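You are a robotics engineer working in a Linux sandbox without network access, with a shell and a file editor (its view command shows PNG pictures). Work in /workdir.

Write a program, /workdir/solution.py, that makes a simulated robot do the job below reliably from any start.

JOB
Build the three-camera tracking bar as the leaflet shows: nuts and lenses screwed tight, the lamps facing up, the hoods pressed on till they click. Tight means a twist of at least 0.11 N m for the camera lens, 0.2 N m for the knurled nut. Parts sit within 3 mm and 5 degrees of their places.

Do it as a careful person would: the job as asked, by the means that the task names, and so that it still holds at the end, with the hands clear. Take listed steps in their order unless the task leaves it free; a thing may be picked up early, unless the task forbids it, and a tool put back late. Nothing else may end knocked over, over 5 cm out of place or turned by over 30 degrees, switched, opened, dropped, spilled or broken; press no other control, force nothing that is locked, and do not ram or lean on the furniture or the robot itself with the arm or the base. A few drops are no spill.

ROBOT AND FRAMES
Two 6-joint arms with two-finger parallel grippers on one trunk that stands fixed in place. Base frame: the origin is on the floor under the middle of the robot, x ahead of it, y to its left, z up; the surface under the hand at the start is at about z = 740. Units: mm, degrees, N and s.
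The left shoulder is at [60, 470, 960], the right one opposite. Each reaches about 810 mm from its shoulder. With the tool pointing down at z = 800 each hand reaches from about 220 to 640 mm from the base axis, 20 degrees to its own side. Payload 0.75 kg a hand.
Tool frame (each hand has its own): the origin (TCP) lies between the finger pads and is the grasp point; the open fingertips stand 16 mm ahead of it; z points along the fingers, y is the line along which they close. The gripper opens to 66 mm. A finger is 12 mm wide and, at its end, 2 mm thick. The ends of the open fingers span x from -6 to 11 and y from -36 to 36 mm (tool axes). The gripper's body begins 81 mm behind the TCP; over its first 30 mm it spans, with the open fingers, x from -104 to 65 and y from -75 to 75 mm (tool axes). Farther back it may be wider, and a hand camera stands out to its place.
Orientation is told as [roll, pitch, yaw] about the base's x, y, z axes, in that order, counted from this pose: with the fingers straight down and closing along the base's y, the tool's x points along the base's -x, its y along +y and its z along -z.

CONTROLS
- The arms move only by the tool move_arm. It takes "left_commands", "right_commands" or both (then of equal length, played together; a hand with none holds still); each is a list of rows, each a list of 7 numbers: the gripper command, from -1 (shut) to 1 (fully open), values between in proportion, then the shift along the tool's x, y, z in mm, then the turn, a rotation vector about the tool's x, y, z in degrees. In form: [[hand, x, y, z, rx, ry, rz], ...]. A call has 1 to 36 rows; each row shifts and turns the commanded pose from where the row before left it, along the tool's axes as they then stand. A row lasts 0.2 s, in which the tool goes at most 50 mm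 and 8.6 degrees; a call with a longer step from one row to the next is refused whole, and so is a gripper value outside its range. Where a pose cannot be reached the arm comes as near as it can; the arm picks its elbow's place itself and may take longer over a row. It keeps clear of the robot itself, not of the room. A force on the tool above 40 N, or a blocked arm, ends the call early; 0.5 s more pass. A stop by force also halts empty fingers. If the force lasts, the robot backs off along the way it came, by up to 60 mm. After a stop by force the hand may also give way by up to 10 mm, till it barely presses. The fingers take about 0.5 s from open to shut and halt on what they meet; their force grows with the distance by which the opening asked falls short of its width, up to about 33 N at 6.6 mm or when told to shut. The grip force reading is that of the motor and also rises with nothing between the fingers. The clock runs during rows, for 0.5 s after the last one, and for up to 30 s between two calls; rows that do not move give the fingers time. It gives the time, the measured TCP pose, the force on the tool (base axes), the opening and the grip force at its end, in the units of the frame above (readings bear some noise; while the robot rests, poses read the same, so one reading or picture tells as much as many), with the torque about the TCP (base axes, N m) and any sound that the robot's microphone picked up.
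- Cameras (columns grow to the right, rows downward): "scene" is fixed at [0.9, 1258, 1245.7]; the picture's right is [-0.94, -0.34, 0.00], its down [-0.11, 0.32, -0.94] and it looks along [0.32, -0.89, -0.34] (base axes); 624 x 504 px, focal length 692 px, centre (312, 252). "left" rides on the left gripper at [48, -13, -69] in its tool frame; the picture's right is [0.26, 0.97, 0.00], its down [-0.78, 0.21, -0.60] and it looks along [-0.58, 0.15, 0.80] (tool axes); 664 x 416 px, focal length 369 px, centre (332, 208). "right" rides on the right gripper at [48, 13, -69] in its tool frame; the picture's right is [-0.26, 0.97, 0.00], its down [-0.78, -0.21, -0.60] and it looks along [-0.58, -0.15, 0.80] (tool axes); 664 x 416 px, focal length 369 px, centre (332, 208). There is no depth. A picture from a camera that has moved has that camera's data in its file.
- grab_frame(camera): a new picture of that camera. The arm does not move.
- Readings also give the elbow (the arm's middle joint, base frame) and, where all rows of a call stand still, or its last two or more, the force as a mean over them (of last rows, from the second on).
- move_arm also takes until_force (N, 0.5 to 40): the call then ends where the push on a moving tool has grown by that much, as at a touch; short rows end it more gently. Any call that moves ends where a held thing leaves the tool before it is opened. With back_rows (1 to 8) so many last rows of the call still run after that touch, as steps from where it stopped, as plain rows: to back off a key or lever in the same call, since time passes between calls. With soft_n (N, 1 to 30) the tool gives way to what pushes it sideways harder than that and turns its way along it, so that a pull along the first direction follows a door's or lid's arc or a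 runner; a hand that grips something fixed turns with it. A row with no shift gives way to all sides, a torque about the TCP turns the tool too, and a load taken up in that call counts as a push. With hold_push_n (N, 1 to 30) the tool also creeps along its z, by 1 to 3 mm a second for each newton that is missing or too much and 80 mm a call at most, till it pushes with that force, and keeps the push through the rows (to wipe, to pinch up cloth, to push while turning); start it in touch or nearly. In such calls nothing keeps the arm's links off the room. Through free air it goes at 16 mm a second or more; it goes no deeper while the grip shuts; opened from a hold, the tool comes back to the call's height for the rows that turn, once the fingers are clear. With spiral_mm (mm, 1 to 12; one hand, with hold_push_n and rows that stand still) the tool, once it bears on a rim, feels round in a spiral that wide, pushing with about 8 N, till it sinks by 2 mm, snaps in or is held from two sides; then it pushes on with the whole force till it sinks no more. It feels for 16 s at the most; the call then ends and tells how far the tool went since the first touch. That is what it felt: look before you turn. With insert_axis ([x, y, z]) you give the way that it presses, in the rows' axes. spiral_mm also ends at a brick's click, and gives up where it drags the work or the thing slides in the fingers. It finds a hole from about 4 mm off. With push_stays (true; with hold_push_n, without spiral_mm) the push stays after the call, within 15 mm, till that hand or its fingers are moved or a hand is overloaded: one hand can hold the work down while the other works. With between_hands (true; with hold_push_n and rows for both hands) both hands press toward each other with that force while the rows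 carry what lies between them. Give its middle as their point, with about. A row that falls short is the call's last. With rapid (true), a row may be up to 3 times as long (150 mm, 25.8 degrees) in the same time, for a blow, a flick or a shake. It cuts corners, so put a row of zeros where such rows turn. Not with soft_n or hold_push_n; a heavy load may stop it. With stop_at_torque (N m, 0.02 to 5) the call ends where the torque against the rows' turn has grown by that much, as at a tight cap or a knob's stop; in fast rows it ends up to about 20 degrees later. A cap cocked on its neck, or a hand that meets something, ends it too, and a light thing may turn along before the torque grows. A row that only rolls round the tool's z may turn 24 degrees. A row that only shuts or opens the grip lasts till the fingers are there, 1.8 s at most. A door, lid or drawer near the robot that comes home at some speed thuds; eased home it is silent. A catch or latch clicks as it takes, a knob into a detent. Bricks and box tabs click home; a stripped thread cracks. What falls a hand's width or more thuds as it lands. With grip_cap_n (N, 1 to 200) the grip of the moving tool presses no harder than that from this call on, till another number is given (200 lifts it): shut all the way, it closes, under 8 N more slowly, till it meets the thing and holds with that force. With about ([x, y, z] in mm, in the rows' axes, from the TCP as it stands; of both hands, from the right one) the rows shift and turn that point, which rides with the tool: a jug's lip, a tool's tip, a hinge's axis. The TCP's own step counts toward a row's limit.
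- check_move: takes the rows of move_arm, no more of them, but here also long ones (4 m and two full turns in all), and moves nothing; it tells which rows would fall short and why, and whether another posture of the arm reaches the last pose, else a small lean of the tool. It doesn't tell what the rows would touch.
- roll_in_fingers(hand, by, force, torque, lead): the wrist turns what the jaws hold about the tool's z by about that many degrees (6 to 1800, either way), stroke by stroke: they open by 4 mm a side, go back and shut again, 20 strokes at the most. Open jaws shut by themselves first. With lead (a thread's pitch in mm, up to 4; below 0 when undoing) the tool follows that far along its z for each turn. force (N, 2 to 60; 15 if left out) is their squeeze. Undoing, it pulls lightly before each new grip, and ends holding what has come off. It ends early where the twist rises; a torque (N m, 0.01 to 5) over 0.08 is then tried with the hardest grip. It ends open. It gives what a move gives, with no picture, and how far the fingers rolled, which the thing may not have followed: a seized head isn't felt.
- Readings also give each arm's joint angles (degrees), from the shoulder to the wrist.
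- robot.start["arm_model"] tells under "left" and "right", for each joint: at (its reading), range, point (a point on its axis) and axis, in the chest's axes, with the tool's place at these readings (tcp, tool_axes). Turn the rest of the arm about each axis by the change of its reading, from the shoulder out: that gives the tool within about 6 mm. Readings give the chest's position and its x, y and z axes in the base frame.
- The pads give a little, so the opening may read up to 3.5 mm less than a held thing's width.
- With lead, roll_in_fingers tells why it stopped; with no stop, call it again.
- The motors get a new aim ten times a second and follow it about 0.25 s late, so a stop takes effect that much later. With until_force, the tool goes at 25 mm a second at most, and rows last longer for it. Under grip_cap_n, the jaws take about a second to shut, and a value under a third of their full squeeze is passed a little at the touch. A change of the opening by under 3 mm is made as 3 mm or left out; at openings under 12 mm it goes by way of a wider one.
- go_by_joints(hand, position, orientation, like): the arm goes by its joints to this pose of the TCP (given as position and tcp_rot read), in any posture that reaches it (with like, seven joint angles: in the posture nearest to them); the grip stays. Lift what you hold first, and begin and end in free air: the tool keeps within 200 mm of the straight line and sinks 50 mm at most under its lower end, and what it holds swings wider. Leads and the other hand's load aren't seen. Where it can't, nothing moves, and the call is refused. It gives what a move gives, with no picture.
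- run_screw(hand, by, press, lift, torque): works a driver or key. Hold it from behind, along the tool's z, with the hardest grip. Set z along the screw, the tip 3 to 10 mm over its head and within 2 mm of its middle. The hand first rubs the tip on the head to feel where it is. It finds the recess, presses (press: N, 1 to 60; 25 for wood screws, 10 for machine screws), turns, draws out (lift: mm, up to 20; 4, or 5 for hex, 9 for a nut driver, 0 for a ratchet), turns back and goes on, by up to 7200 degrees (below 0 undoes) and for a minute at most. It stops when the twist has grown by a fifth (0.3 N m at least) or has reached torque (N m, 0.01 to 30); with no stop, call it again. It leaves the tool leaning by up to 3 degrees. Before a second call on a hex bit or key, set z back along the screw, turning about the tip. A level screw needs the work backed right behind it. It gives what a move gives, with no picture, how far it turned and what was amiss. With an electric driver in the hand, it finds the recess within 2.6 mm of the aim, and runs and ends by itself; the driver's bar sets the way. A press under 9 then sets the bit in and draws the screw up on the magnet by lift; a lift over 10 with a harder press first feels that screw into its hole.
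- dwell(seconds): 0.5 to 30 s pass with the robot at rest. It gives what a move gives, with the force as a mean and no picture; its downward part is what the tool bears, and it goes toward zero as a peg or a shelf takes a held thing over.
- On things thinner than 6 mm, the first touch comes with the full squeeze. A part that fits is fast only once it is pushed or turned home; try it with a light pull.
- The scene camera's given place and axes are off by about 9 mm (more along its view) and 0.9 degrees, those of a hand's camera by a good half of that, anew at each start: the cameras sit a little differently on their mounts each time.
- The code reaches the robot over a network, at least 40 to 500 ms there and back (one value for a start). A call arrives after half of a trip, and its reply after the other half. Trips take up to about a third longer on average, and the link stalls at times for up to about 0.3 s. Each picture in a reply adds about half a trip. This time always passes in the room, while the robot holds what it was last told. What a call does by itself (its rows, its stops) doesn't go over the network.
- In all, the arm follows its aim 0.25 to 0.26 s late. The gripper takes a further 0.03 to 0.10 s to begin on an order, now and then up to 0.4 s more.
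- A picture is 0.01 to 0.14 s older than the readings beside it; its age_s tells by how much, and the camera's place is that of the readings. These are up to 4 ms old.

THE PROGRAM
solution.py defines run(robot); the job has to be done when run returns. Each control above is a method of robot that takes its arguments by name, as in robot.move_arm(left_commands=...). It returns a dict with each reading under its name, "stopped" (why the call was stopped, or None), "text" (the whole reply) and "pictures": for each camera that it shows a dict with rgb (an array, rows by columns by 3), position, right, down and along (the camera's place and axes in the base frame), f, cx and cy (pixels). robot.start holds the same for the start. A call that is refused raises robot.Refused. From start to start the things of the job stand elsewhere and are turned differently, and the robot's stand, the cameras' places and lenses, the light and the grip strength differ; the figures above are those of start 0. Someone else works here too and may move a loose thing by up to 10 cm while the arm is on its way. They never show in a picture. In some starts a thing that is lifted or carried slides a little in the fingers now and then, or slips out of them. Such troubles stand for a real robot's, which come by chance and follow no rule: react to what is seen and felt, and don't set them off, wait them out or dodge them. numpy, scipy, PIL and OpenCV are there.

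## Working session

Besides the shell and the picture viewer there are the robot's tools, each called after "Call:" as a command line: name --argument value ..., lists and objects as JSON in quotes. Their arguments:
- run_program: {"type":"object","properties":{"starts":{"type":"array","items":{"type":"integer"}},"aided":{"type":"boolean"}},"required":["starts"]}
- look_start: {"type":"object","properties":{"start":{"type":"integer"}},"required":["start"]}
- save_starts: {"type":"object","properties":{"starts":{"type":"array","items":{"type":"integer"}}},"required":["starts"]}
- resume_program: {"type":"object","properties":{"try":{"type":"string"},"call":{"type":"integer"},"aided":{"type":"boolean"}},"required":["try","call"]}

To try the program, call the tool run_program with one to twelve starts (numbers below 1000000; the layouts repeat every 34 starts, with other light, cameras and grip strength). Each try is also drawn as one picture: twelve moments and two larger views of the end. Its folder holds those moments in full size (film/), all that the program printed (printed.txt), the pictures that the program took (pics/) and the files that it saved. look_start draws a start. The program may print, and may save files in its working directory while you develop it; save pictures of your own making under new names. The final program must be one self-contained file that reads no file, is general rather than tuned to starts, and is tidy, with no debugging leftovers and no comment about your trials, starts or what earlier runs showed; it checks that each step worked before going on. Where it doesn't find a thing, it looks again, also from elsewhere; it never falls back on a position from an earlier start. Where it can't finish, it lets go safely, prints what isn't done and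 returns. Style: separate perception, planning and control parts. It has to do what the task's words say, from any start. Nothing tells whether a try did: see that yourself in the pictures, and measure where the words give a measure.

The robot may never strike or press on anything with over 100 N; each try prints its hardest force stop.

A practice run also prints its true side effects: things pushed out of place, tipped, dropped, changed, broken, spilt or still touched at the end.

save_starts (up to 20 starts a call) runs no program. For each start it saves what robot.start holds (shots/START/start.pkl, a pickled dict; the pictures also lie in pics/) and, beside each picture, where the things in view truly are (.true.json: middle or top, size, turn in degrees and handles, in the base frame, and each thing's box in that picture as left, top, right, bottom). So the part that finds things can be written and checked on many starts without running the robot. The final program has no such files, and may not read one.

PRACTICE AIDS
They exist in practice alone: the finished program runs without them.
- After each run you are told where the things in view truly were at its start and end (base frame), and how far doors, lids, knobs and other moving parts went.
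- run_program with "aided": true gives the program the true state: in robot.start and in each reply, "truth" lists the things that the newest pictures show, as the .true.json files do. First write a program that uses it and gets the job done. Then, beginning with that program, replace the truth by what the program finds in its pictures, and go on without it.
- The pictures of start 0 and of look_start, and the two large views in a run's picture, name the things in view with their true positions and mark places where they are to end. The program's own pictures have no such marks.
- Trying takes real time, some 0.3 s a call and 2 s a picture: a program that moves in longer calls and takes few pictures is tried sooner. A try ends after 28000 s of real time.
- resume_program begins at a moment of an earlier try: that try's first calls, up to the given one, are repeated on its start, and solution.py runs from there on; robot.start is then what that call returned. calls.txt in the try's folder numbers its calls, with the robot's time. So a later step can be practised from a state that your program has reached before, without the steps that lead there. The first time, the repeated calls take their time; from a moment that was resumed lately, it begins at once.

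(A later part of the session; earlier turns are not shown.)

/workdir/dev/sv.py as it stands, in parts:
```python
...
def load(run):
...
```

```bash
cd /workdir; cat src/g_plan.py
```

```text
from f_world import *
# ======================================================================================
# Planning: the leaflet's steps
# ======================================================================================


class Slot:
    """The place of one part on the bar.

    Heights are those of the part's foot over the chassis's: at entry it meets its counterpart, at
    landing it comes to rest under a light push, and at seat it is home. A threaded part takes so many
    turns from there and needs that twist.
    """

    def __init__(self, kind, x, entry, landing, seat=None, turns=0.0, twist=0.0, clicks=False):
        self.kind, self.x, self.entry, self.landing, self.seat = kind, x, entry, landing, seat or landing
        self.turns, self.twist, self.clicks = turns, twist, clicks

    def pose(self, bar, height=0.0):
        return bar.pose @ shift(self.x, 0, height)

    def tool(self, bar, held, rotation, height):
        """The tool's pose, turned about as given, that has the held part over the slot at this height."""
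        goal, period = self.pose(bar, height), self.kind.period
        part = goal[:3, :3].T @ rotation @ held[:3, :3]
        part = turn_between(part[:, 2], Z) @ part
        if period:
            part = turn_about(Z, round(heading(part[:, 0]) / period) * period)
        return goal @ frame(part) @ inverse(held)

    def height_of(self, bar, part):
        return (inverse(self.pose(bar)) @ part.pose)[2, 3]

    def holds(self, bar, part):
        """Whether the part has gone in as far as a push takes it."""
        pose, period = inverse(self.pose(bar)) @ part.pose, self.kind.period
        askew = max(angle_between(pose[:3, 2], Z), abs(wrap(heading(pose[:3, 0]), period)) if period else 0)
        return (part.kind is self.kind and np.linalg.norm(pose[:2, 3]) < 2.6 and askew < (1 if part.kind.long else 5)
                and pose[2, 3] < self.landing + 2.6)


def leaflet():
    """The slots of each step, in the order of building."""
    return [[Slot(CAMERA, x, 19.7, 11) for x in STATIONS],
            [Slot(COVER, 0, 30, 11)],
            [Slot(NUT, x, 60, 51, 44, turns=6.5, twist=0.2) for x in STUDS],
            [Slot(LENS, x, 48, 44, 41, turns=3.2, twist=0.11) for x in STATIONS],
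            [Slot(RING, x, 75, 45, 44) for x in STATIONS],
            [Slot(HOOD, x, 54, 46, 44, clicks=True) for x in STATIONS]]


# ======================================================================================
# Planning: grasps, places, routes and views
# ======================================================================================

FULL_OPENING = 66.0
MAX_STRETCH = 585.0                  # of the arm, from shoulder to wrist
BACK, BACK_SLOPE = 690.0, 0.4        # the leaflet and its carton stand behind this, leaning back
WORK_PLACE = (385.0, 0.0)            # of the bar: here one arm or the other stands upright over every slot
LEANS = (0, 10, 20, 30, 40, 50)
RIGHTING_LEANS = ((-30, 45), (-40, 45), (-20, 45), (45, -30), (45, -40), (45, -20))

# What the long things are dragged by: measures for the fingers, and the pose at the +x end.
POCKET = Kind("pocket", 0, None, None, 41.7, 19.7, 12.5, period=180), frame(turn_about(Z, 90), (160, 0, 0))
WEB = Kind("web", 0, None, None, 30.5, 42, 24, period=180), frame(turn_about(Z, 90), (190, 0, 0))
COVER_END = Kind("cover end", 0, None, None, 57.8, 44, 24, period=180), shift(x=190)


def finger_spheres(opening):
    """Spheres (x, y, z, radius) in the tool frame that stand for the fingers."""
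    tips, roots = FINGER_HULLS[0].reshape(2, 4, 3)
    rings = [tips + part * (roots - tips) for part in (0, 0.1, 0.2, 0.35, 0.5, 0.7, 1)]
    points = np.vstack(rings + [(ring + np.roll(ring, 1, 0))[1::2] / 2 for ring in rings] + [FINGER_HULLS[1]])
    points = np.vstack([(points + opening / 2 * Y) * (1, side, 1) for side in (-1, 1)])
    return np.c_[points, np.zeros(len(points))]


def hand_spheres(arm, opening):
    body = itertools.product(np.linspace(-96, 57, 9), np.linspace(-67, 67, 8), (-89, -125), (12,))
    camera = np.r_[carry(arm.calibration.mount, -8 * Z), 20]
    return np.vstack([finger_spheres(opening), list(body), camera, (0, 0, -170, 60), (0, 0, -230, 60)])


def part_spheres(part, held):
    points = part.shape.points[::2]
    return np.c_[carry(held, points), np.zeros(len(points))]


def view_pose(arm, target, distance, yaw, lean):
    """The tool's pose from which the hand camera sees the target between the fingers."""
    rotation = hand_axes(yaw, lean)
    way = rotation @ unit((-0.33, 0.08 * arm.sign, 0.94))
    return frame(rotation, target - distance * way - rotation @ arm.calibration.mount[:3, 3])


def rest_pose(arm):
    return frame(hand_axes(0), (330, 450 * arm.sign, 930))


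def bearing(arm, place):
    return heading(place - arm.chain.shoulder)


def span(arm, places):
    return np.linalg.norm(places[..., :2] - arm.chain.shoulder[:2], axis=-1)


def strain(arm, tool):
    """A cost for poses near the end of the arm's reach, or with the wrist turned far round."""
    away = abs(wrap(heading(tool[:3, 1]) - 90 - bearing(arm, tool[:3, 3])))
    return 0.5 * max(0.0, arm.chain.stretch(tool) - 555) + 0.05 * away


class Grasp:
    """A way to take a thing by a handle (a small part is its own). held is the thing's pose in the tool frame.

    With twist, the fingers meet it askew by that angle and turn it as they close.
    """

    def __init__(self, arm, thing, handle, yaw, lean, twist=0.0):
        self.arm, self.thing, self.lean, self.twist, self.width = arm, thing, lean, twist, handle.kind.width
        self.opening = FULL_OPENING if twist else min(FULL_OPENING, self.width + 15)
        rotation, kind = hand_axes(yaw + twist, lean), handle.kind
        height = kind.width if handle.lying else kind.height
        tip = max(3.5, height / 2 - 10) if handle.lying else kind.tip
        position = handle.middle - rotation @ (3.5, 0, 17.2 - min(9, (height - tip) / 2))
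        position[2] = handle.middle[2] - height / 2 + tip - (FINGER_HULLS[0][:2] @ rotation.T)[:, 2].min()
        self.relation = inverse(frame(rotation, position)) @ thing.levelled()
        self.held = self.held_from(self.tool())
        self.cost = 0.6 * abs(lean) + 2 * abs(twist) + strain(arm, self.tool())

    def tool(self):
        return self.thing.levelled() @ inverse(self.relation)

    def held_from(self, tool):
        """The thing's pose in the tool frame once the fingers have closed on it at this pose."""
        pose, middle = self.thing.levelled(), self.thing.middle
        turned = frame(turn_about(Z, self.twist), middle) @ moved(pose, -middle)
        return shift(y=(inverse(self.tool()) @ tool)[1, 3]) @ inverse(tool) @ turned


def resting_tool(part, held, rotation, spot):
    """The tool's pose, turned as given, at which the held part touches the table over the spot."""
    pose = frame(rotation) @ held
    lowest = min(carry(pose, body.corners())[:, 2].min() for body, _ in part.shape.solids)
    middle = part.at(pose).middle
    return frame(rotation, (spot[0] - middle[0], spot[1] - middle[1], TABLE - min(lowest, pose[2, 3])))


class Planner:
    """Chooses how to take things, where to put them, and the ways between. It moves nothing."""

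    def __init__(self, world, arms):
        self.world, self.arms = world, arms
        self.views = []

    # Room and reach

    def room(self, tool, spheres, but=None, back=BACK):
        """The least gap between the spheres and everything around. Finger tips may come near the table."""
        points, radii = carry(tool, spheres[:, :3]), spheres[:, 3]
        heights, back = points[:, 2] - TABLE, max(back, tool[0, 3] + 35)
        gaps = [heights + 8 * (radii == 0), (back + BACK_SLOPE * heights - points[:, 0]) * 0.93]
        gaps += [thing.distance(points) for thing in self.world.things
                 if (but is None or thing is not but.original) and thing.distance(tool[None, :3, 3])[0] < 260]
        return (np.min(gaps, axis=0) - radii).min()

    def possible(self, arm, tool, spheres, but=None, margin=4.0):
        return (arm.chain.stretch(tool) <= MAX_STRETCH and self.room(tool, spheres, but) >= margin
                and arm.posture(tool) is not None)

    def lifted(self, arm, tool, spheres, height):
        """The pose above this one that has all spheres that high, drawn in if the arm is too short for it."""
        lowest = (carry(tool, spheres[:, :3])[:, 2] - spheres[:, 3]).min()
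        tool = moved(tool, max(0.0, TABLE + height - lowest) * Z)
        return moved(tool, -max(0.0, arm.chain.stretch(tool) - MAX_STRETCH - 10) * level(bearing(arm, tool[:3, 3])))

    def route(self, arm, goal, joints, spheres, but=None):
        """The lowest free way to a goal, as postures: over the start, perhaps a detour, and over the goal."""
        options, back = [], max(arm.pose[0, 3], goal[0, 3]) + 35
        for detour in ([], [arm.posture(rest_pose(arm))]):
            for height in (22, 45, 70, 95, 125):
                postures = [arm.joints_for(self.lifted(arm, arm.pose, spheres, height), arm.joints), *detour,
                            arm.joints_for(self.lifted(arm, goal, spheres, height), joints)]
                room = np.inf
                for a, b in zip(postures, postures[1:]):
                    weighted = np.abs(b - a) @ (600, 600, 400, 250, 250, 130)
                    for posture in np.linspace(a, b, 2 + int(weighted / 25)):
                        tool = arm.calibration.tool(posture)
                        lowest = carry(tool, spheres[:, :3])[:, 2].min() - TABLE
                        room = min(room, lowest, self.room(tool, spheres, but, max(BACK, back)))
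                if room > 12:
                    return postures
                options.append((room, postures))
        return max(options, key=lambda option: option[0])[1]

    # Grasps

    def grasps(self, part, leans=LEANS, twists=(0,), arms=None, facing=None):
        """The best free grasp for each arm and lean, cheapest first."""
        if part.lying:
            yaws = heading(part.pose[:3, 2]) + np.array([0, 180])
        else:
            yaws = heading(part.pose[:3, 0]) + np.arange(0, 360, part.kind.period or 15)
            twists = twists if part.kind.period == 90 else (0,)
        found = []
        for arm, lean in itertools.product(arms or self.arms, leans):
            if span(arm, part.middle) < MAX_STRETCH + 10 + WRIST_TO_TCP * np.sin(np.radians(abs(lean))):
                found += self.first_free([Grasp(arm, part, part, yaw, lean, twist) for twist in twists
                                          for yaw in (yaws if facing is None else [facing(lean)])])
        return sorted(found, key=lambda grasp: grasp.cost)

    def first_free(self, grasps):
        for margin in (9.0, 4.0):
            for grasp in sorted(grasps, key=lambda grasp: grasp.cost):
                if self.possible(grasp.arm, grasp.tool(), hand_spheres(grasp.arm, grasp.opening), grasp.thing, margin):
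                    grasp.cost += 3 * (9 - margin)
                    return [grasp]
        return []

    # Moves of one part; each is a grasp and the tool's pose at the end

    def fitting(self, part, slot):
        """Takes an upright part straight to its slot."""
        bar = self.world.bar
        if part.tilt > 45:
            return None
        for grasp in self.grasps(part, (20, 30) if part.kind.long else LEANS[:3]):
            arm, spheres = grasp.arm, hand_spheres(grasp.arm, grasp.opening)
            tools = [slot.tool(bar, grasp.held, hand_axes(yaw, grasp.lean), slot.landing)
                     for yaw in range(-180, 180, min(part.kind.period, 90) or 15)]
            for tool in sorted(tools, key=lambda tool: strain(arm, tool) + 0.1 * abs(wrap(heading(tool[:3, 1]) - 90))):
                if (self.possible(arm, tool, spheres[spheres[:, 2] < 8], part, 3.0)
                        and arm.chain.stretch(moved(tool, (slot.entry - slot.landing + 20) * Z)) < MAX_STRETCH + 10):
                    return grasp, tool
        return None

    def righting(self, part, server, **wishes):
        """Stands a lying part up, by leaning the hand one way to take it and the other way to set it down."""
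        if not part.lying:
            return None
        top, ways = heading(part.pose[:3, 2]), []
        for before, after in RIGHTING_LEANS:
            for grasp in self.grasps(part, (before,), facing=lambda lean: top + 180 * (lean > 0)):
                grasp.cost += 2.0 * abs(75 - abs(after - before)) - 0.6 * abs(before) + 20 * (before > 0)
                ways.append((grasp, after))
        return self.best_move(part, ways, server, **wishes)

    def shifting(self, part, server, **wishes):
        """Sets a part down elsewhere, resting as it does now."""
        grasps = self.grasps(part) or self.grasps(part, twists=(-40, -28, -15, 15, 28, 40))
        return self.best_move(part, [(grasp, grasp.lean) for grasp in grasps], server, **wishes)

    def best_move(self, part, ways, server, then=None, keep_off=(), aside=False):
        """The cheapest of the ways (a grasp and the lean at the end) to a free spot that suits the arm server.

        then tells whether the part would lie well there; aside prefers spots away from the middle.
        """
        spots = np.array([(x, y, TABLE + 8) for x in np.arange(self.world.nearest_x, 620, 15)
                          for y in range(-460, 461, 20)])
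        others = [thing for thing in self.world.things if thing is not part.original] + list(keep_off)
        gaps = np.min([thing.distance(spots) for thing in others], axis=0) - part.radius
        reach = span(server, spots)
        costs = (1.2 * np.maximum(0, 45 - gaps) + 0.6 * np.maximum(0, reach - 550) + 0.3 * np.maximum(0, 330 - reach)
                 + 0.04 * np.linalg.norm(spots - part.middle, axis=1)
                 + 0.3 * aside * np.maximum(0, 320 - np.abs(spots[:, 1])))
        options = []
        for grasp, lean in ways:
            near = span(grasp.arm, spots) < MAX_STRETCH - 5 + WRIST_TO_TCP * np.sin(np.radians(abs(lean)))
            cost = costs + grasp.cost + 0.4 * np.maximum(0, span(grasp.arm, spots) - 3.3 * abs(lean) - 555)
            options += [(cost[i], grasp, lean, spots[i]) for i in np.flatnonzero(near & (gaps > 12))]
        fallback = None
        for _, grasp, lean, spot in sorted(options, key=lambda option: option[0])[:120]:
            for tool in itertools.islice(self.set_downs(grasp, lean, spot), 6 if part.lying else 2):
                result = part.at(part.at(tool @ grasp.held).levelled())
                if then is None or then(result):
                    return grasp, tool
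                if fallback is None and (result.lying != part.lying or np.linalg.norm(spot - part.middle) > 60):
                    fallback = grasp, tool
        return fallback

    def set_downs(self, grasp, lean, spot):
        arm, spheres = grasp.arm, hand_spheres(grasp.arm, grasp.opening)
        tools = [resting_tool(grasp.thing, grasp.held, hand_axes(yaw, lean), spot) for yaw in range(0, 360, 20)]
        for tool in sorted(tools, key=lambda tool: strain(arm, tool)):
            if self.possible(arm, tool, spheres, grasp.thing, 8.0):
                yield tool

    # Dragging the long things

    def sweep(self, thing, goal):
        """The thing at poses along its straight way to the goal."""
        count = 2 + int(np.linalg.norm(goal[:3, 3] - thing.pose[:3, 3]) / 25)
        return [thing.at(between(thing.pose, goal, part)) for part in np.linspace(0, 1, count)]

    def in_the_way(self, thing, goal):
        sweep, found = self.sweep(thing, goal), []
        for part in self.world.parts:
            gaps = [twin.distance(np.r_[part.middle[:2], TABLE + 8][None])[0] - part.radius for twin in sweep]
            if not part.kind.long and min(gaps) < min(14, gaps[0] - 1):
                found.append(part)
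        return found

    def bar_goal(self):
        """Where the bar has to go, or None if it is there."""
        pose = self.world.bar.pose
        goal = on_table(*WORK_PLACE, 90 * np.sign(pose[1, 0]))
        ends = [carry(place, [(-160, 0, 0), (160, 0, 0)])[:, :2] for place in (pose, goal)]
        return goal if np.abs(ends[0] - ends[1]).max() > 20 or pose[0, 3] > WORK_PLACE[0] + 12 else None

    def cover_goal(self, cover, slot):
        """The nearest place from which the cover can be fitted."""
        goals = [on_table(x, y, 90 * np.sign(cover.pose[1, 0])) for x in range(480, 561, 20) for y in range(-160, 161, 20)]
        goals = [goal for goal in goals if min(span(arm, goal[:3, 3]) for arm in self.arms) < MAX_STRETCH + 50]
        goals.sort(key=lambda goal: np.linalg.norm(goal[:3, 3] - cover.pose[:3, 3])
                   + 150 * len(self.in_the_way(cover, goal)))
        return next((goal for goal in goals if self.fitting(cover.at(goal), slot)), goals[0])

    def dragging(self, thing, goal):
        """A grasp at one end of a long thing, and the tool's pose with it at the goal or part of the way."""
        kind, offset = WEB if thing.kind is COVER else COVER_END if self.world.fitted_count(COVER) else POCKET
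        handles = [Thing(kind, thing.levelled() @ frame(turn_about(Z, end)) @ offset) for end in (0, 180)]
        grasps = [Grasp(arm, thing, handle, heading(handle.pose[:3, 0]) + facing, lean)
                  for handle in handles for arm in self.arms for facing in (0, 180) for lean in LEANS]
        for share in (1.0, 0.5):
            end = between(thing.pose, moved(goal, (thing.pose[2, 3] - TABLE) * Z), share)
            for grasp in sorted(grasps, key=lambda grasp: grasp.cost):
                tools = [twin.pose @ inverse(grasp.relation) for twin in self.sweep(thing, end)]
                spheres = hand_spheres(grasp.arm, grasp.opening)
                if all(self.possible(grasp.arm, tool, spheres, thing) for tool in tools):
                    return grasp, end
        return None

    # Views

    def calibration_view(self, arm, middle, number):
        """One of a few unlike views of the chassis, leaning out as far as it takes to reach it."""
        aside, distance, yaw, lean = ((60, 380, -10, 5), (90, 230, -45, 0), (130, 200, 15, 0), (110, 300, -20, -15),
                                      (40, 400, -50, 30))[number]
        for extra in range(0, 45, 3):
            tool = view_pose(arm, middle + arm.sign * (aside + extra) * Y, distance, arm.sign * yaw, lean + extra)
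            if self.possible(arm, tool, hand_spheres(arm, FULL_OPENING), margin=20):
                return tool
        return None

    def list_views(self, arm, picture):
        """Lists where this arm can look from and which cells it then sees, given one of its pictures."""
        for x, y, away, lean in itertools.product((320, 430, 540, 660), (-30, 120, 270, 410, 540), (-30, 30), (-15, 5, 25)):
            target = np.array([x, arm.sign * y, TABLE + 10])
            tool = view_pose(arm, target, 300, bearing(arm, target) + away, lean)
            if tool[0, 3] < 560 and arm.chain.stretch(tool) < MAX_STRETCH and arm.posture(tool) is not None:
                self.views.append((arm, tool, self.world.in_view(picture, tool @ arm.calibration.mount)))

    def best_view(self, weights):
        """The arm and pose that show most of the cells that weigh most. A view just taken counts less."""
        def worth(view):
            arm, tool, cells = view
            way = np.linalg.norm(tool[:3, 3] - arm.pose[:3, 3])
            return weights[cells].sum() * (0.3 if way < 30 else 1 / (1 + way / 2000))
        return max(self.views, key=worth)[:2]
```

```bash
cd /workdir; cat dev/exp.py dev/dv.py dev/sv.py dev/y4.py tools/layouts.py tools/montage.py
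```

```text
from dv import *
from g_arm import *
SH={'chassis':CHASSIS.shape,'cover':cover_shape(),'camera':camera_shape(),'nut':nut_shape(),'lens':lens_shape(),'ring':tube_shape(GREEN,42.6,29.9,9.5),'hood':tube_shape(RED,54.6,47.2,34.4)}
def kindof(t): return t['name'].split()[-1]
def view_pose(arm,target,dist,yaw,lean):
    R=hand_axes(yaw,lean);d=R@unit([-.33,.08*arm.sign,.94]);return frame(R,target-dist*d-R@arm.calibration.mount[:3,3])
def go(a,T,clear=870):
    q=a.posture(T);assert q is not None,T
    P=a.pose;path=[]
    if P[2,3]<clear-5: path=a.line(moved(P,(clear-P[2,3])*Z))
    U=moved(T,max(0,clear-T[2,3])*Z);qu=a.joints_for(U,q)
    path+=a.arc(path[-1] if path else a.joints,qu)
    if T[2,3]<clear: path+=[a.joints_for(between(U,T,p),q) for p in eased(rows_between(U,T,25))]
    a.follow(path);a.arrive()
def park(a): go(a,frame(hand_axes(0),(330,a.sign*430,940)))
def setup(robot):
    rig=Rig(robot);rig.first=robot.start.get('truth');park(rig.right)
    for a in rig.arms:
        c=a.calibration;centre=np.array([490,0,750.])
        for off,dist,yaw,lean in[(60,380,-10,5),(90,230,-45,0),(130,200,15,0),(60,260,-20,18),(120,260,-20,-15)]:
            T=view_pose(a,centre+a.sign*off*Y,dist,a.sign*yaw,lean)
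            if a.chain.stretch(T)>585 or a.posture(T) is None: continue
            go(a,T);pic=a.look()
            if len(c.finger_fits)<2:
                f=find_fingers(pic,c.given_mount,a.opening)
                if f: c.finger_fits.append(f);calibrate([c]);pic.free=~finger_mask(pic,c.mount,a.opening)
            f=find_chassis(pic);say(a.side,f and (round(f.support,2),f.count))
            if f and f.count>250: c.sightings.append((a.joints,f,0));calibrate([c]);rig.chassis=a.pose@c.mount@f.pose;centre=rig.chassis[:3,3]+10*Z
        park(a)
    r=calibrate([a.calibration for a in rig.arms]);say('cal rms',r.std(),[np.degrees(a.calibration.offsets) for a in rig.arms])
    q,f,_=c.sightings[-1];P=c.tool(q)@c.mount@f.pose;rig.chassis=on_table(*P[:2,3],heading(P[:3,0]));say('chassis',P[:3,3],heading(P[:3,0]))
    pickle.dump(([(a.calibration.values,a.calibration.given_mount,a.table_colours) for a in rig.arms],rig.chassis),open('cal.pkl','wb'))
    return rig
def restore(robot,run,aims=None):
    st=pickle.load(open(f'/workdir/runs/{run}/log.pkl','rb'))[0][2]
    for k in('arm_model','pictures'):
        if not robot.start.get(k) or k=='pictures': robot.start[k]=st[k]
    rig=Rig(robot);rig.first=st['truth'];v,rig.chassis=pickle.load(open(f'/workdir/runs/{run}/cal.pkl','rb'))
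    for a,(x,m,t) in zip(rig.arms,v): a.calibration.given_mount=m;a.calibration.set(x);a.table_colours=t
    robot.rig=rig
    if aims:
        log=pickle.load(open(f'/workdir/runs/{aims}/log.pkl','rb'))
        t,st=min([r for n,k,r in log if n=='aims'],key=lambda r:abs(r[0]-robot.start['t']));say('restored at',t,robot.start['t'])
        for a,(aim,grip) in zip(rig.arms,st): a.aim,a.grip=aim,grip
    return rig
NP=[0]
def shot(pic,tag,*items):
    im=canvas(pic,1.5)
    for (sh,P,*h),col in zip(items,[(0,255,255),(255,255,0),(255,0,255)]): draw(im,pic,sh,inverse(pic.pose)@P,1.5,col,[(s,inverse(pic.pose)@p) for s,p in h])
    cv2.putText(im,tag,(5,20),0,.7,(255,0,0),2);NP[0]+=1;cv2.imwrite(f'd{NP[0]:03d}.jpg',im)
def sight_(pic,kind,P,mm=6,yaw=5,tilt=.4,slide=0,hid=(),doubt=None):
    back=inverse(pic.pose);sh=SH[kind] if isinstance(kind,str) else kind
    if doubt is None:
        B=P[:3,:3].T;A=np.kron(np.eye(2),B);doubt=A@spread((mm,mm,1.5),(tilt,tilt,yaw))@A.T
    f=fit_shape(pic,sh,back@P,doubt,slide,hidden_by=[(SH[k],back@p) for k,p in hid]);Q=pic.pose@f.pose
    say('  sight',kind if isinstance(kind,str) else '',round(f.support,2),f.count,'d',Q[:3,3]-P[:3,3],np.degrees(rotvec_of(Q[:3,:3]@P[:3,:3].T)));return Q
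def upright(P): return frame(turn_between(P[:3,2],Z)@P[:3,:3],P[:3,3])
def truths(robot,kind): return [t for t in robot.truth if kindof(t)==kind]
def near(robot,kind,p): return min(truths(robot,kind),key=lambda t:np.linalg.norm(np.array(t['centre'][:2])-p[:2]))
def tell(r,h): say('    reply',r['stopped'],'|',r['t'],r[h+'_position'],'F',r[h+'_ft_force'],'M',r[h+'_moment'],'open',r[h+'_opening'],r[h+'_finger_force'],[l for l in r['text'].split('\n') if not l.startswith(('left_','right_','chest','t:','left joints','right joints'))])
def pick(a,kind,P,R,at,width,up=45,spare=16,**kw):
    "at: TCP in the part's frame"
    a.grip=min(66,width+spare+10);G=frame(R,carry(P,at));go(a,G@shift(z=-up))
    pic=a.look();P=sight(pic,kind,P,slide=20);shot(pic,'pick '+kind,(SH[kind],P));G=frame(R,carry(P,at));a.grip=min(66,width+spare)
    a.glide(G@shift(z=-up+10),G,speed=10);a.settle(G,1.0,2);say('  at grasp',step_of(inverse(G)@a.pose)[:3]);held=inverse(a.pose)@P
    tell(a.set_grip(0,4,**kw),a.side);held[1,3]-=carry(held,at)[1]
    a.glide(moved(a.pose,50*Z),speed=20);return inhand(a,kind,held)
def inhand(a,kind,held,pic=None):
    pic=pic or a.look();A=adjoint(inverse(held));P=sight(pic,kind,a.pose@held,doubt=A@spread((2,.5,2),(1,4,1))@A.T);shot(pic,'held '+kind,(SH[kind],P))
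    held=inverse(a.pose)@P;say('  held',held[:3,3],held[:3,2],'open',a.opening);return held

def first(rig,kind,p=(0,0)): return truepose(min([t for t in rig.first if kindof(t)==kind],key=lambda t:np.linalg.norm(np.array(t['centre'][:2])-p)))
def along(P): return P if P[1,0]>0 else P@frame(turn_about(Z,180))
def place_camera(rig,a,P,x):
    held=pick(a,'camera',P,hand_axes(wrap(heading(P[:3,0]),90)),(0,0,31),34)
    C=rig.chassis;S=C@shift(x,0,11)
    S=min([S@frame(turn_about(Z,90*k)) for k in range(4)],key=lambda s:abs(heading(-(s@inverse(held))[:3,0])));rel=inverse(C)@S
    go(a,moved(S@inverse(held),20*Z))
    for up in(13,):
        pic=a.look();held=inhand(a,'camera',held,pic);C=sight(pic,'chassis',C,3,1,hid=[('camera',a.pose@held)])
        G=C@rel@inverse(held);a.settle(moved(G,up*Z))
    a.follow(a.line(moved(G,-6*Z),speed=4));say('camera end',step_of(inverse(C@rel)@a.pose@held))
    a.set_grip(46);a.glide(moved(a.pose,50*Z));rig.chassis=on_table(*C[:2,3],heading(C[:3,0]))
def bar_shape(cams=(0,160)):
    s=chassis_shape();s.include(cover_shape(),0,11)
    for x in cams: s.include(camera_shape(),x,11)
    for x in STUDS: s.barrel(8.3,46,58,(LIGHT,1),(x,0),outline=(ANY,1))
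    return s
SH['bar']=bar_shape()

def twist(r,a): return float(np.array(r[a.side+'_moment'])@a.pose[:3,2])
def roll(a,deg,rate=24,rest=1,dz=0,**kw):
    n=int(np.ceil(abs(deg)/rate));g=a.grip/33-1
    rows=[[g,0,0,dz/n,0,0,deg/n]]*n+[[g,0,0,0,0,0,0]]*rest
    P=a.chain.pose(a.aim);s=np.sign(a.chain.pose_and_jacobian(a.aim)[1][3:,5]@P[:3,2])
    a.aim=a.chain.nearest(P@shift(z=dz),a.aim)[0];a.aim[5]+=s*np.radians(deg)
    r=a.rig.call('move_arm',**{a.side+'_commands':rows},**kw)
    if r['stopped']: a.aim[5]=a.joints[5]
    return r
def lean_on(a,dz,rest=2):
    return a.rig.play({a:[a.joints_for(moved(a.pose,dz*Z),a.joints)]*rest})
def brief(robot,*kinds): return [(kindof(t),t['centre'],t['yaw'],t['tilt']) for t in robot.truth if kindof(t) in kinds]
def over(a,p):
    R=a.pose[:3,:3];return frame(turn_between(R[:,2],-Z)@R,p)
def sounds(r): return [l for l in r['text'].split('\n') if not l.startswith(('left','right','chest','t:'))]
def screw(robot,a,C,kind,x,h,steps=20,cap=20):
    B=lambda:[(y[0][:3],*y[1:]) for y in brief(robot,kind,'chassis') if abs(y[1][0]-425)<20]
    stop=None
    for k in range(12):
        r=roll(a,160+np.degrees(a.joints[5]),16,2,1,stop_at_torque=0.12);stop=r['stopped'];p=carry(C,(x,0,h))
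        say(k,r['t'],'stop',bool(stop),'j6',np.degrees(a.joints[5]).round(1),'twist',round(twist(r,a),3),'F',a.force,'at',a.pose[:3,3]-p,a.opening,sounds(r) if not stop else '')
        a.aim=a.joints_for(over(a,a.pose[:3,3]),a.joints);a.set_grip(46);r=roll(a,np.degrees(a.joints[5])-160,24,1);a.arrive();say('    back',round(twist(r,a),3),a.pose[:3,3]-p)
        pic=a.look();say('   ',B());P=sight(pic,kind,C@shift(x,0,43 if kind=='lens' else 47),doubt=spread((2,2,3),.3));C=sight(pic,'bar',C,3,1,hid=[(kind,P)]);say('    rel',(inverse(C)@P)[:3,3]);shot(pic,'s',(SH[kind],P),(SH['bar'],C,(SH[kind],P)))
        p=np.r_[P[:2,3],carry(C,(x,0,h))[2]];n=len(robot.log);ok=a.settle(over(a,p),0.7);say('    settled',ok,(len(robot.log)-n)//2,a.pose[:3,3]-p)
        r=a.set_grip(0,5,grip_cap_n=200 if stop else cap)
        if stop: break
    for k in range(steps):
        r=roll(a,4,4,2);pic=a.look()
        say(k,'lag',np.degrees(a.joints[5]-a.aim[5]).round(2),'twist',round(twist(r,a),3),B(),sounds(r))
    return C
import sys; sys.path[:0]=['/workdir/src','/workdir/dev','/workdir/tools']
from b_kinematics import *
from d_parts import *
import pickle,time
from montage import montage
np.set_printoptions(precision=2,suppress=True,linewidth=200)
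def canvas(pic,s=1,gamma=.7): return cv2.resize((255*(pic.colour[...,::-1]*.72).clip(0,1)**gamma).astype('uint8'),None,fx=s,fy=s,interpolation=cv2.INTER_CUBIC)
def draw(im,pic,shape,pose,s=1,col=(255,255,0),hidden_by=()):
    e=Edges(pic,shape,pose,hidden_by)
    for p in e.pixels: cv2.circle(im,tuple(np.round(((p+.5)*s-.5)*16).astype(int)),12,col,-1,cv2.LINE_AA,4)
def truepose(t):
    R=turn_about(Z,t['yaw'])
    if t['tilt']==90: R=R@turn_about(Y,90); return frame(R,np.array(t['centre'])-17*R[:,2])
    return frame(R,[*t['centre'][:2],t['foot_top_z'][0]])
def reading(r,h): return frame(orientation(*r[h+'_tcp_rot']),r[h+'_position'])
def rawshots(run):
    log=pickle.load(open(run+'/log.pkl','rb'));out=[];last=None
    for n,k,r in log:
        if n in('start','move_arm','dwell','roll_in_fingers','go_by_joints'): last=r
        if n=='grab_frame': out.append((k['camera'],r['pictures'][k['camera']],last,r.get('truth')))
    return log,out
def plain(shot): return Picture(shot,table_colour(shot['rgb']),camera_pose(shot))
class Rec:
    def __init__(s,robot): s.r=robot;s.start=robot.start;s.Refused=robot.Refused;s.log=[('start',{},robot.start)];s.truth=robot.start.get('truth');s.t=0;s.rig=None
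    def __getattr__(s,n):
        def f(**k):
            r=getattr(s.r,n)(**k);s.log.append((n,k,r));s.t=r.get('t',s.t)
            if r.get('truth'): s.truth=r['truth']
            if s.rig and 't' in r: s.log.append(('aims',{},(r['t'],[(a.aim.copy(),a.grip) for a in s.rig.arms])))
            return r
        return f
    def note(s,*a): s.log.append(('note',{},a))
    def save(s): pickle.dump(s.log,open('log.pkl','wb'))
_f=None
def say(*a):
    global _f
    _f=_f or open('out.txt','w');print(*a,file=_f,flush=True)
from exp import *
import glob
def load(run):
    d=pickle.load(open(f'/workdir/runs/{run}/survey.pkl','rb'));st=d['start'];cals={};T={}
    for side,(v,m,tc) in zip(('left','right'),d['cal']):
        c=Calibration(Chain(st['arm_model'][side],frame(np.transpose(st['chest axes']),st['chest position'])),m);c.set(v);cals[side]=(c,np.median(tc,axis=0))
    for x in d['data']:
        for t in x[4]: T[(t['name'],tuple(t['centre']))]=t
    def pics():
        for side,q,op,shot,tr in d['data']:
            c,tc=cals[side];p=Picture(shot,c.tool(q)@c.mount,finger_hulls(c.tool(q),op));p.side=side;yield p
    return pics,[t for t in T.values() if kindof(t) in SH],d
RUNS=sorted(r.split('/')[-2] for r in glob.glob('/workdir/runs/*/survey.pkl'))

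def shifted_truth(run):
    "truth poses moved by the common offset of this run's calibration"
    pics,T,d=load(run);ch=[t for t in T if kindof(t)=='chassis'][0];out=[]
    for i,p in enumerate(pics()):
        if i>=d['n']: break
        f=find_chassis(p)
        if f and f.count>250: out.append(along(p.pose@f.pose))
    P=np.mean(out,0);C=along(truepose(ch));D=on_table(*P[:2,3],heading(P[:3,0]))@inverse(C)
    return [D@truepose(t) for t in T]
from sv import *
from f_world import *
ims=[]
for run in RUNS:
    pics,T,d=load(run);P0=shifted_truth(run);w=World();t0=time.time();hist=[]
    for i,p in enumerate(pics()):
        before=set(w.things);w.notice(p);hist.append(len(w.things))
        for x in set(w.things)^before:
            m=x.middle if x.pose is not None else np.zeros(3);k=x.kind.name.split()[-1];e=min(np.linalg.norm(m[:2]-(P[:2,3]+(17*P[:2,2] if k=='lens' else 0))) for t,P in zip(T,P0) if kindof(t)==k)
            if e>15 or x in before:
                print('  ',i,'gone' if x in before else 'new',k,m,round(e))
                if x.pose is not None:
                    im=canvas(p,2);draw(im,p,x.shape,inverse(p.pose)@x.pose,2);u,v=(2*p.pixels_of(m)).astype(int).clip(0,(1327,831));ims.append(np.pad(im,((100,100),(100,100),(0,0)))[v:v+200,u:u+200].copy());cv2.putText(ims[-1],f'{run[9:]} {i} {k}',(3,15),0,.5,(0,0,255))
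    print(run,round(time.time()-t0),'s',hist,[k.name for k in w.missing()])
    errs=[]
    for x in w.things:
        k=x.kind.name.split()[-1];P=min([P for t,P in zip(T,P0) if kindof(t)==k],key=lambda P:np.linalg.norm(P[:3,3]-x.pose[:3,3]))
        a=angle_between(P[:3,2],x.pose[:3,2]) if not x.kind.period else abs(wrap(heading(P[:3,0])-heading(x.pose[:3,0]),x.kind.period))
        errs.append(f'{k[:3]}{np.linalg.norm(P[:3,3]-x.pose[:3,3]):.0f}/{a:.0f}')
    print('    ',*errs)
if ims: montage(ims,7,1,'/workdir/view/m.png')
import json,glob,pickle,numpy as np,cv2,sys
sys.path.insert(0,'tools')
from montage import montage
def things(s):
    T={}
    for c in ['scene','left','right']:
        for t in json.load(open(f'shots/{s}/pics/000_{c}.true.json'))['things']:
            T[(t['name'],tuple(t['centre']))]=t
    return list(T.values())
if __name__=='__main__':
  ims=[]
  col={'tracker chassis':(0,0,255),'tracker cover':(90,60,60),'tracker camera':(150,150,150),'lamp ring':(0,160,0),'camera lens':(0,0,0),'lens hood':(0,0,200),'knurled nut':(255,0,0)}
  from collections import Counter
  for s in range(36):
    T=things(s); d=pickle.load(open(f'shots/{s}/start.pkl','rb'))
    im=np.full((300,620,3),230,np.uint8)
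    P=lambda x,y:(int(310-y*0.45),int(340-x*0.45))
    for t in T:
        c=t['centre'];a=np.radians(t['yaw']);sx,sy,sz=t['size']
        if t['name']=='camera lens': sx=34
        pts=[P(c[0]+np.cos(a)*u*sx/2-np.sin(a)*v*sy/2,c[1]+np.sin(a)*u*sx/2+np.cos(a)*v*sy/2) for u,v in[(1,1),(1,-1),(-1,-1),(-1,1)]]
        if t['name'] in('lamp ring','lens hood','knurled nut'): cv2.circle(im,P(*c[:2]),int(sx*0.225),col[t['name']],2)
        else: cv2.polylines(im,[np.array(pts)],True,col.get(t['name'],(255,0,255)),2)
    cv2.putText(im,str(s),(3,20),0,0.7,(0,0,0),2)
    for y in(470,-470):
        for r in (250,600): cv2.circle(im,P(60,y),int(r*.45),(200,200,120),1)
    ims.append(im)
    ch=[t for t in T if t['name']=='tracker chassis'][0];cv=[t for t in T if t['name']=='tracker cover'][0]
    print(s,len(T),'ch',ch['centre'],ch['yaw'],'cv',cv['centre'],cv['yaw'],cv['tilt'],d['left_position'],d['right_position'],d['chest position'],[round(p['f']) for p in d['pictures'].values()],[p['rgb'].shape[:2] for p in d['pictures'].values()],sorted(set((t['name'][-4:],t['tilt']) for t in T if t['tilt'])))
  montage(ims[:18],3,1,'view/l1.png');montage(ims[18:],3,1,'view/l2.png')
import sys, cv2, numpy as np
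def montage(files, cols, scale=1.0, out='view/m.png', label=True):
    ims=[]
    for f in files:
        im=cv2.imread(f) if isinstance(f,str) else f
        im=cv2.resize(im,None,fx=scale,fy=scale,interpolation=cv2.INTER_AREA if scale<1 else cv2.INTER_CUBIC)
        if label and isinstance(f,str): cv2.putText(im,f[-34:],(3,12),cv2.FONT_HERSHEY_SIMPLEX,0.4,(0,255,255),1)
        ims.append(im)
    h=max(i.shape[0] for i in ims); w=max(i.shape[1] for i in ims)
    rows=(len(ims)+cols-1)//cols
    M=np.zeros((rows*h,cols*w,3),np.uint8)
    for k,i in enumerate(ims):
        M[k//cols*h:k//cols*h+i.shape[0],k%cols*w:k%cols*w+i.shape[1]]=i
    cv2.imwrite(out,M)
if __name__=='__main__':
    montage(sys.argv[4:],int(sys.argv[2]),float(sys.argv[3]),sys.argv[1])
```

View /workdir/start0/pics/000_scene.png

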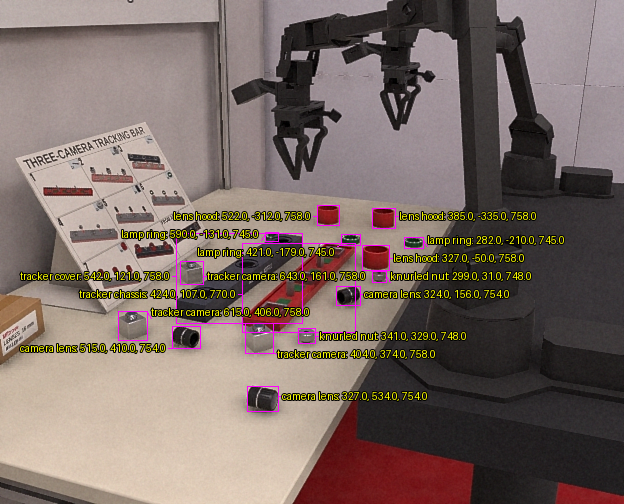

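```bash
cd /workdir/dev; mkdir -p ../backup; cp -r ../src ../backup/src_c4; time python y4.py 2>&1 | tail -40
```

```text
   13 gone ring [ 458.48 -239.31  743.9 ] 4
   17 gone camera [476.74  -6.99 758.51] 0
027_start14 10 s [6, 6, 9, 9, 9, 9, 9, 11, 11, 12, 16, 16, 16, 16, 16, 16, 16, 16] []
     cha0/0 cov2/1 len7/0 cam7/2 nut3/0 hoo4/0 cam11/2 len3/0 nut3/0 len12/0 hoo9/0 hoo11/0 rin10/0 rin3/0 rin4/0 cam11/1
027_start16 8 s [4, 5, 5, 5, 6, 6, 8, 8, 8, 12, 12, 13, 13, 13, 13, 14, 14, 14, 15, 16, 16, 16, 16] []
     cha1/0 cov3/0 len2/0 nut2/0 nut0/0 hoo2/0 hoo3/0 rin3/0 len2/0 cam1/0 cam2/0 cam2/0 len1/0 rin1/0 hoo3/0 rin3/0
027_start2 12 s [6, 6, 7, 7, 9, 9, 9, 9, 9, 10, 10, 12, 13, 13, 13, 13, 13, 14, 16, 16, 16, 16, 16] []
     cha1/0 cov2/0 len1/0 len29/179 cam3/0 nut4/0 cam4/2 hoo1/0 hoo1/0 cam2/0 rin1/0 nut1/0 len2/1 rin1/0 hoo1/0 rin2/0
027_start21 8 s [4, 5, 5, 5, 5, 5, 5, 5, 6, 8, 10, 10, 10, 12, 12, 14, 15, 16, 16, 16, 16, 16] []
     cha1/0 cov2/1 cam4/1 nut5/0 rin4/0 len3/1 len2/0 cam1/0 len4/1 cam2/1 rin2/0 nut3/0 hoo2/0 rin5/0 hoo4/0 hoo6/0
027_start3 8 s [2, 3, 4, 4, 4, 4, 4, 4, 4, 4, 5, 9, 11, 11, 11, 11, 11, 14, 14, 15, 15, 16, 16] []
     cha1/0 cov3/1 nut4/0 cam5/1 len7/1 rin1/0 rin1/0 len2/0 cam2/1 len4/1 cam5/1 hoo5/0 hoo10/0 hoo10/0 rin6/0 nut6/0
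   12 gone lens [330.19 533.33 754.14] 3
027_start34 7 s [4, 5, 8, 8, 8, 10, 10, 10, 11, 11, 12, 14, 14, 14, 14, 14, 16, 16, 16, 16, 16, 16] []
     cha1/0 cov3/0 len3/0 cam1/0 rin4/0 cam3/0 cam2/3 nut2/0 hoo2/0 rin2/0 len0/0 hoo2/0 nut1/0 len14/5 hoo1/0 rin1/0
027_start5 7 s [4, 5, 6, 6, 7, 7, 7, 9, 9, 10, 10, 11, 11, 11, 13, 15, 15, 16, 16, 16, 16] []
     cha0/0 cov2/0 len2/0 cam1/0 hoo3/0 len2/2 rin2/0 len1/1 nut1/0 cam1/0 nut1/0 hoo1/0 rin0/0 hoo1/0 rin1/0 cam2/1
027_start9 9 s [4, 4, 5, 5, 7, 7, 7, 9, 9, 11, 11, 11, 11, 11, 14, 15, 16, 16, 16, 16, 16] []
     cha0/0 len3/1 len3/0 nut2/0 cov2/1 hoo1/0 rin3/0 cam3/0 cam2/0 len3/0 cam2/0 hoo1/0 rin0/0 rin1/0 hoo1/0 nut3/0
real	1m24.178s
user	1m23.404s
sys	0m0.778s
```

```bash
cd /workdir; cat solution.py; ls runs | tail -12; ls runs/026_start0; tail -30 runs/026_start0/printed.txt | cut -c1-300; python - <<'E'
import json
print(json.load(open('shots/0/pics/000_scene.true.json'))['things'][:3])
import pickle
d=pickle.load(open('shots/0/start.pkl','rb'));print(d.keys());print(d['arm_model']['left'])
E
```

```text
import sys; sys.path.insert(0,'/workdir/dev')
from exp import *
CELLS=np.array([(x,y,755.) for x in range(230,780,20) for y in range(-640,641,20)])
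def run(robot):
    robot=Rec(robot);data=[]
    try:
        look=Arm.look
        def logged(a):
            pic=look(a);data.append((a.side,a.joints.copy(),a.opening,robot.log[-1][2]['pictures'][a.side],robot.truth));a.last=pic;return pic
        Arm.look=logged
        rig=setup(robot);n=len(data);views=[]
        for a in rig.arms:
            inner=cv2.erode(np.pad(a.last.free,1).astype('uint8'),np.ones((41,41)))[1:-1,1:-1]>0
            for x,y,t,lean in itertools.product((300,420,540,660),(-30,130,290,450,600),(-30,30),(-15,5,25)):
                p=np.array([x,a.sign*y,750.]);T=view_pose(a,p,300,heading(p-a.chain.shoulder)+t,lean)
                if a.chain.stretch(T)>580 or T[0,3]>560: continue
                q=a.posture(T)
                if q is None: continue
                s=carry(inverse(T@a.calibration.mount),CELLS);u=a.last.pixels(s).round().astype(int);d=np.linalg.norm(s,axis=1)
                ok=(u[:,0]>=0)&(u[:,0]<inner.shape[1])&(u[:,1]>=0)&(u[:,1]<inner.shape[0])&(d<470)&((T@a.calibration.mount)[2,3]-750>.55*d)
                ok[ok]=inner[u[ok,1],u[ok,0]];views.append((a,T,ok))
        w=1.*(np.minimum(*[np.linalg.norm(CELLS[:,:2]-a.chain.shoulder[:2],axis=1) for a in rig.arms])<740);w0=w.sum();plan=[]
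        for k in range(14):
            v=max(views,key=lambda v:w[v[2]].sum());views=[u for u in views if u is not v];w[v[2]]*=.2;plan.append(v);say(v[0].side,v[1][:3,3],(w==1).sum()/w0,w.sum()/w0)
        for a in rig.arms:
            for b,T,_ in plan:
                if b is a: go(a,T);a.look()
            park(a)
        pickle.dump(dict(data=data,n=n,cal=[(a.calibration.values,a.calibration.given_mount,a.table_colours) for a in rig.arms],start={k:v for k,v in robot.start.items() if k!='pictures'}),open('survey.pkl','wb'))
    finally: pass
023_start0
024_start0
025_start0
026_start0
027_start14
027_start16
027_start2
027_start21
027_start3
027_start34
027_start5
027_start9
calls.txt
d001.jpg
d002.jpg
d003.jpg
d004.jpg
d005.jpg
d006.jpg
d007.jpg
d008.jpg
d009.jpg
d010.jpg
d011.jpg
d012.jpg
d013.jpg
d014.jpg
d015.jpg
d016.jpg
d017.jpg
d018.jpg
film
film.png
log.pkl
out.txt
pics
printed.txt
solution.py
[{'name': 'tracker chassis', 'centre': [424.0, 107.0, 770.0], 'size': [420.0, 68.0, 60.0], 'yaw': -91.0, 'tilt': 0, 'foot_top_z': [740.0, 800.0], 'box': [242, 243, 355, 332]}, {'name': 'tracker cover', 'centre': [542.0, 121.0, 758.0], 'size': [410.0, 58.0, 36.0], 'yaw': 87.0, 'tilt': 0, 'foot_top_z': [740.0, 776.0], 'box': [176, 233, 302, 323]}, {'name': 'tracker camera', 'centre': [404.0, 374.0, 758.0], 'size': [34.0, 34.0, 37.0], 'yaw': -39.0, 'tilt': 0, 'foot_top_z': [740.0, 777.0], 'box': [245, 323, 273, 353]}]
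dict_keys(['stopped', 'text', 't', 'left_position', 'left_tcp_rot', 'left_ft_force', 'left_moment', 'left_opening', 'left_finger_force', 'left_joint angles', 'left_elbow', 'right_position', 'right_tcp_rot', 'right_ft_force', 'right_moment', 'right_opening', 'right_finger_force', 'right_joint angles', 'right_elbow', 'chest position', 'chest axes', 'pictures', 'arm_model'])
{'at': [35.96, 10.37, 0.0, 87.6, 0.05, 83.3, 35.75], 'range': [[-175.0, 175.0], [-104.0, 70.0], [0.0, 0.0], [2.0, 178.0], [-175.0, 175.0], [-105.0, 126.0], [-175.0, 175.0]], 'point': [[60.0, 470.0, -48.0], [60.0, 470.0, 0.0], [60.0, 470.0, 0.0], [151.1, 403.9, 284.4], [311.4, 287.6, 256.7], [391.6, 229.4, 242.8], [389.7, 230.7, 138.1]], 'axis': [[0.0, 0.0, -1.0], [0.5873, 0.8094, 0.0], [0.0, 0.0, 0.0], [0.5873, 0.8094, 0.0], [-0.8016, 0.5816, 0.1386], [0.5872, 0.8095, -0.0008], [0.0185, -0.0124, 0.9998]], 'slides': [False, False, False, False, False, False, False], 'tcp': [388.0, 231.9, 43.1], 'tool_axes': [[-0.9998, 0.0028, 0.0177], [0.003, 0.9999, 0.0123], [-0.0177, 0.0124, -0.9998]]}
```

```bash
cd /workdir; cat runs/026_start0/solution.py; for r in 013 014 015 016 017; do echo == $r; grep -c . runs/${r}_start0/solution.py; grep -l cover runs/${r}_start0/solution.py; done; grep -n "band\|STIFF\|K=" runs/02*/solution.py | head
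```

```text
import sys; sys.path.insert(0,'/workdir/dev')
from exp import *
def put(robot,a,C,kind,held,x,top,seat,ds):
    def goal(C,held):
        R=hand_axes(0);R=turn_between(R@held[:3,2],Z)@R
        return frame(R,carry(C,(x,0,top))-R@held[:3,3])
    go(a,moved(goal(C,held),20*Z),clear=890)
    for up in(8,6):
        pic=a.look();held=inhand(a,kind,held,pic);C=sight(pic,'bar',C,3,1,hid=[(kind,a.pose@held)]);shot(pic,'bar',(SH['bar'],C,(SH[kind],a.pose@held)))
        G=goal(C,held);a.settle(moved(G,up*Z))
    G=moved(G,(seat-top)*Z)
    for d in ds:
        r=a.follow(a.line(moved(G,d*Z),speed=4));tell(r,a.side);say(d,a.pose[:3,3]-G[:3,3]);pic=a.look();say([b for b in brief(robot,kind) if b[1][1]>200])
        if r['stopped']: a.aim=a.joints;break
    shot(pic,'on');a.follow([a.joints]*2);a.set_grip(66);a.glide(moved(a.pose,60*Z));pic=a.look();shot(pic,'after');say([b for b in brief(robot,kind) if b[1][1]>200])
def run(robot):
    robot=Rec(robot)
    try:
        rig=restore(robot,'016_start0','025_start0');L,R=rig.arms;a=L;C=rig.chassis
        SH['bar'].include(SH['lens'],160,41)
        a.set_grip(50);a.glide(moved(a.pose,60*Z));park(a)
        held=pick(R,'ring',first(rig,'ring',(282,-210)),hand_axes(0),(0,0,21.5),43)
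        G=frame(hand_axes(0),(250,-20,761));go(R,moved(G,10*Z));R.glide(moved(G,-1*Z),speed=4);R.set_grip(60);R.glide(moved(G,60*Z));park(R)
        held=pick(a,'ring',on_table(250,-20,0),hand_axes(-30),(0,0,22),43)
        put(robot,a,C,'ring',held,160,75,44,(15,0,-5))
        held=pick(a,'hood',first(rig,'hood',(327,-50)),hand_axes(-60,6),(0,0,32),55,up=40)
        put(robot,a,C,'hood',held,160,75,44,(14,0,-6,-12,-18))
    finally: robot.save()
== 013
== 014
== 015
== 016
19
runs/016_start0/solution.py
== 017
20grep: runs/013_start0/solution.py: No such file or directory
grep: runs/013_start0/solution.py: No such file or directory
grep: runs/014_start0/solution.py: No such file or directory
grep: runs/014_start0/solution.py: No such file or directory
grep: runs/015_start0/solution.py: No such file or directory
grep: runs/015_start0/solution.py: No such file or directory
```

```bash
cd /workdir; cat runs/016_start0/solution.py; tail -32 runs/016_start0/out.txt | cut -c1-220; cat dev/x1.py dev/w1.py
```

```text
import sys; sys.path.insert(0,'/workdir/dev')
from exp import *
def run(robot):
    robot=Rec(robot)
    try:
        rig=setup(robot);L,R=rig.arms;a=L
        place_camera(rig,L,first(rig,'camera',(404,374)),160);place_camera(rig,L,first(rig,'camera',(615,406)),0);say('calls',len(robot.log))
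        P=along(first(rig,'cover'))
        held=pick(a,'cover',P,hand_axes(heading(P[:3,0])-180,25),(0,0,29),58,up=40)
        C=rig.chassis;G=C@shift(0,0,11)@inverse(held);go(a,moved(G,32*Z),clear=860)
        go(R,view_pose(R,carry(C,(-90,0,35)),230,40,20))
        for up in(24,23,23):
            pic=R.look();Q=sight(pic,'cover',a.pose@held,3,1,1);Cs=sight(pic,'chassis',C,3,1,hid=[('cover',Q)]);shot(pic,'obs',(SH['cover'],Q),(SH['chassis'],Cs,(SH['cover'],Q)))
            rel=inverse(Cs)@Q;say('rel',rel[:3,3],np.degrees(rotvec_of(rel[:3,:3])));G=a.pose@inverse(held@inverse(rel)@shift(0,0,11)) if 0 else (a.pose@held@inverse(rel))@shift(0,0,11)@inverse(held)
            a.settle(moved(G,up*Z))
        for d in(12,0,-8):
            tell(a.follow(a.line(moved(G,d*Z),speed=4)),a.side);say(d,step_of(inverse(G)@a.pose))
        pic=R.look();shot(pic,'down');a.set_grip(66);a.glide(moved(a.pose,60*Z));park(R);pic=a.look();say(truths(robot,'cover'),truths(robot,'chassis'));say('calls',len(robot.log))
    finally: robot.save()
  sight camera 0.9 119 d [ 1.66  1.53 -0.1 ] [-0.1   0.24 -0.39]
  at grasp [ 0.19 -0.67  2.36]
    reply None | 76.8 [615.1, 406.1, 769.6] F [-9.3, 2.5, 3.4] M [0.05, -0.16, -0.09] open 33.0 32.7 []
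  sight camera 0.95 91 d [1.01 0.11 0.07] [-0.31 -0.24  0.  ]
  held [-1.06  0.56 28.55] [ 0.01  0.   -1.  ] open 33.0
  sight camera 0.99 91 d [-0.29  0.07 -0.1 ] [ 0.08  0.49 -0.07]
  held [-0.76  0.63 28.64] [-0.  0. -1.] open 33.0
  sight chassis 0.97 177 d [0.82 0.58 0.63] [-0.07  0.03  0.05]
camera end [-0.47  0.15 -0.48 -0.   -0.    0.  ]
calls 53
  sight cover 0.94 223 d [ 2.95  1.84 -0.39] [ 0.08  0.07 -0.1 ]
  at grasp [-0.24  0.45  1.79]
    reply None | 114.8 [544.5, 120.9, 768.9] F [-1.3, 1.6, 3.4] M [0.19, 0.36, -0.35] open 57.6 33.3 []
  sight cover 0.92 198 d [ 0.68 -1.43  0.36] [-0.7  -0.13  0.  ]
  held [11.12  0.65 24.7 ] [-0.41  0.   -0.91] open 57.6
  sight cover 0.78 248 d [ 0.25  2.2  -0.42] [ 0.14  0.47 -0.11]
  sight chassis 0.96 139 d [-0.37  0.44  0.31] [ 0.06  0.03 -0.09]
rel [-0.04 -2.73 50.59] [-0.87  0.12  0.37]
  sight cover 0.75 248 d [-0.11  2.38 -0.22] [ 0.12  0.47 -0.17]
  sight chassis 0.97 37 d [-0.14  0.   -0.02] [ 0.01 -0.   -0.19]
rel [ 1.44 -0.74 33.28] [-0.3  -0.12 -0.15]
  sight cover 0.77 243 d [ 0.13  2.14 -0.06] [ 0.11  0.45 -0.06]
  sight chassis 1.0 36 d [ 0.02 -0.    0.  ] [ 0.01 -0.   -0.19]
rel [ 0.11  1.57 33.19] [ 0.33  0.27 -0.03]
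    reply None | 155.4 [423.6, 105.8, 790.7] F [-4.1, 3.5, -1.0] M [0.07, 0.09, -0.01] open 57.6 32.5 []
12 [-5.7  -1.1  -9.58  0.   -0.   -0.  ]
    reply None | 157.5 [424.4, 107.0, 779.9] F [-8.4, 5.3, 2.3] M [0.29, 0.1, 0.08] open 57.6 33.0 []
0 [-0.07 -0.44 -0.24  0.01  0.   -0.01]
    reply None | 159.6 [425.8, 106.3, 779.8] F [-3.5, 7.6, 15.4] M [0.38, 0.47, -0.09] open 57.6 32.9 []
-8 [-0.63  0.96  0.14  0.01 -0.01 -0.01]
[{'name': 'tracker cover', 'centre': [425.0, 106.0, 769.0], 'size': [410.0, 58.0, 36.0], 'yaw': 89.0, 'tilt': 0, 'foot_top_z': [751.0, 787.0]}] [{'name': 'tracker chassis', 'centre': [424.0, 107.0, 770.0], 'size': [420.0
calls 92
from sv import *
pics,T,d=load(sys.argv[1]);ims=[canvas(p) for p in pics()]
print(len(ims),d['n'])
montage(ims[d['n']:d['n']+12],3,.7,'/workdir/view/m.png')
for t in T: print(t['name'],t['centre'],t['yaw'],t['tilt'])
from sv import *
ims=[]
for r,idx in(('027_start34',(10,12,17,19)),('027_start14',(9,11,15,17)),('027_start9',(10,12,17,19))):
    pics,T,d=load(r);P=list(pics())
    for i in idx: ims.append(canvas(P[i]))
montage(ims,3,.8,'/workdir/view/m.jpg')
```

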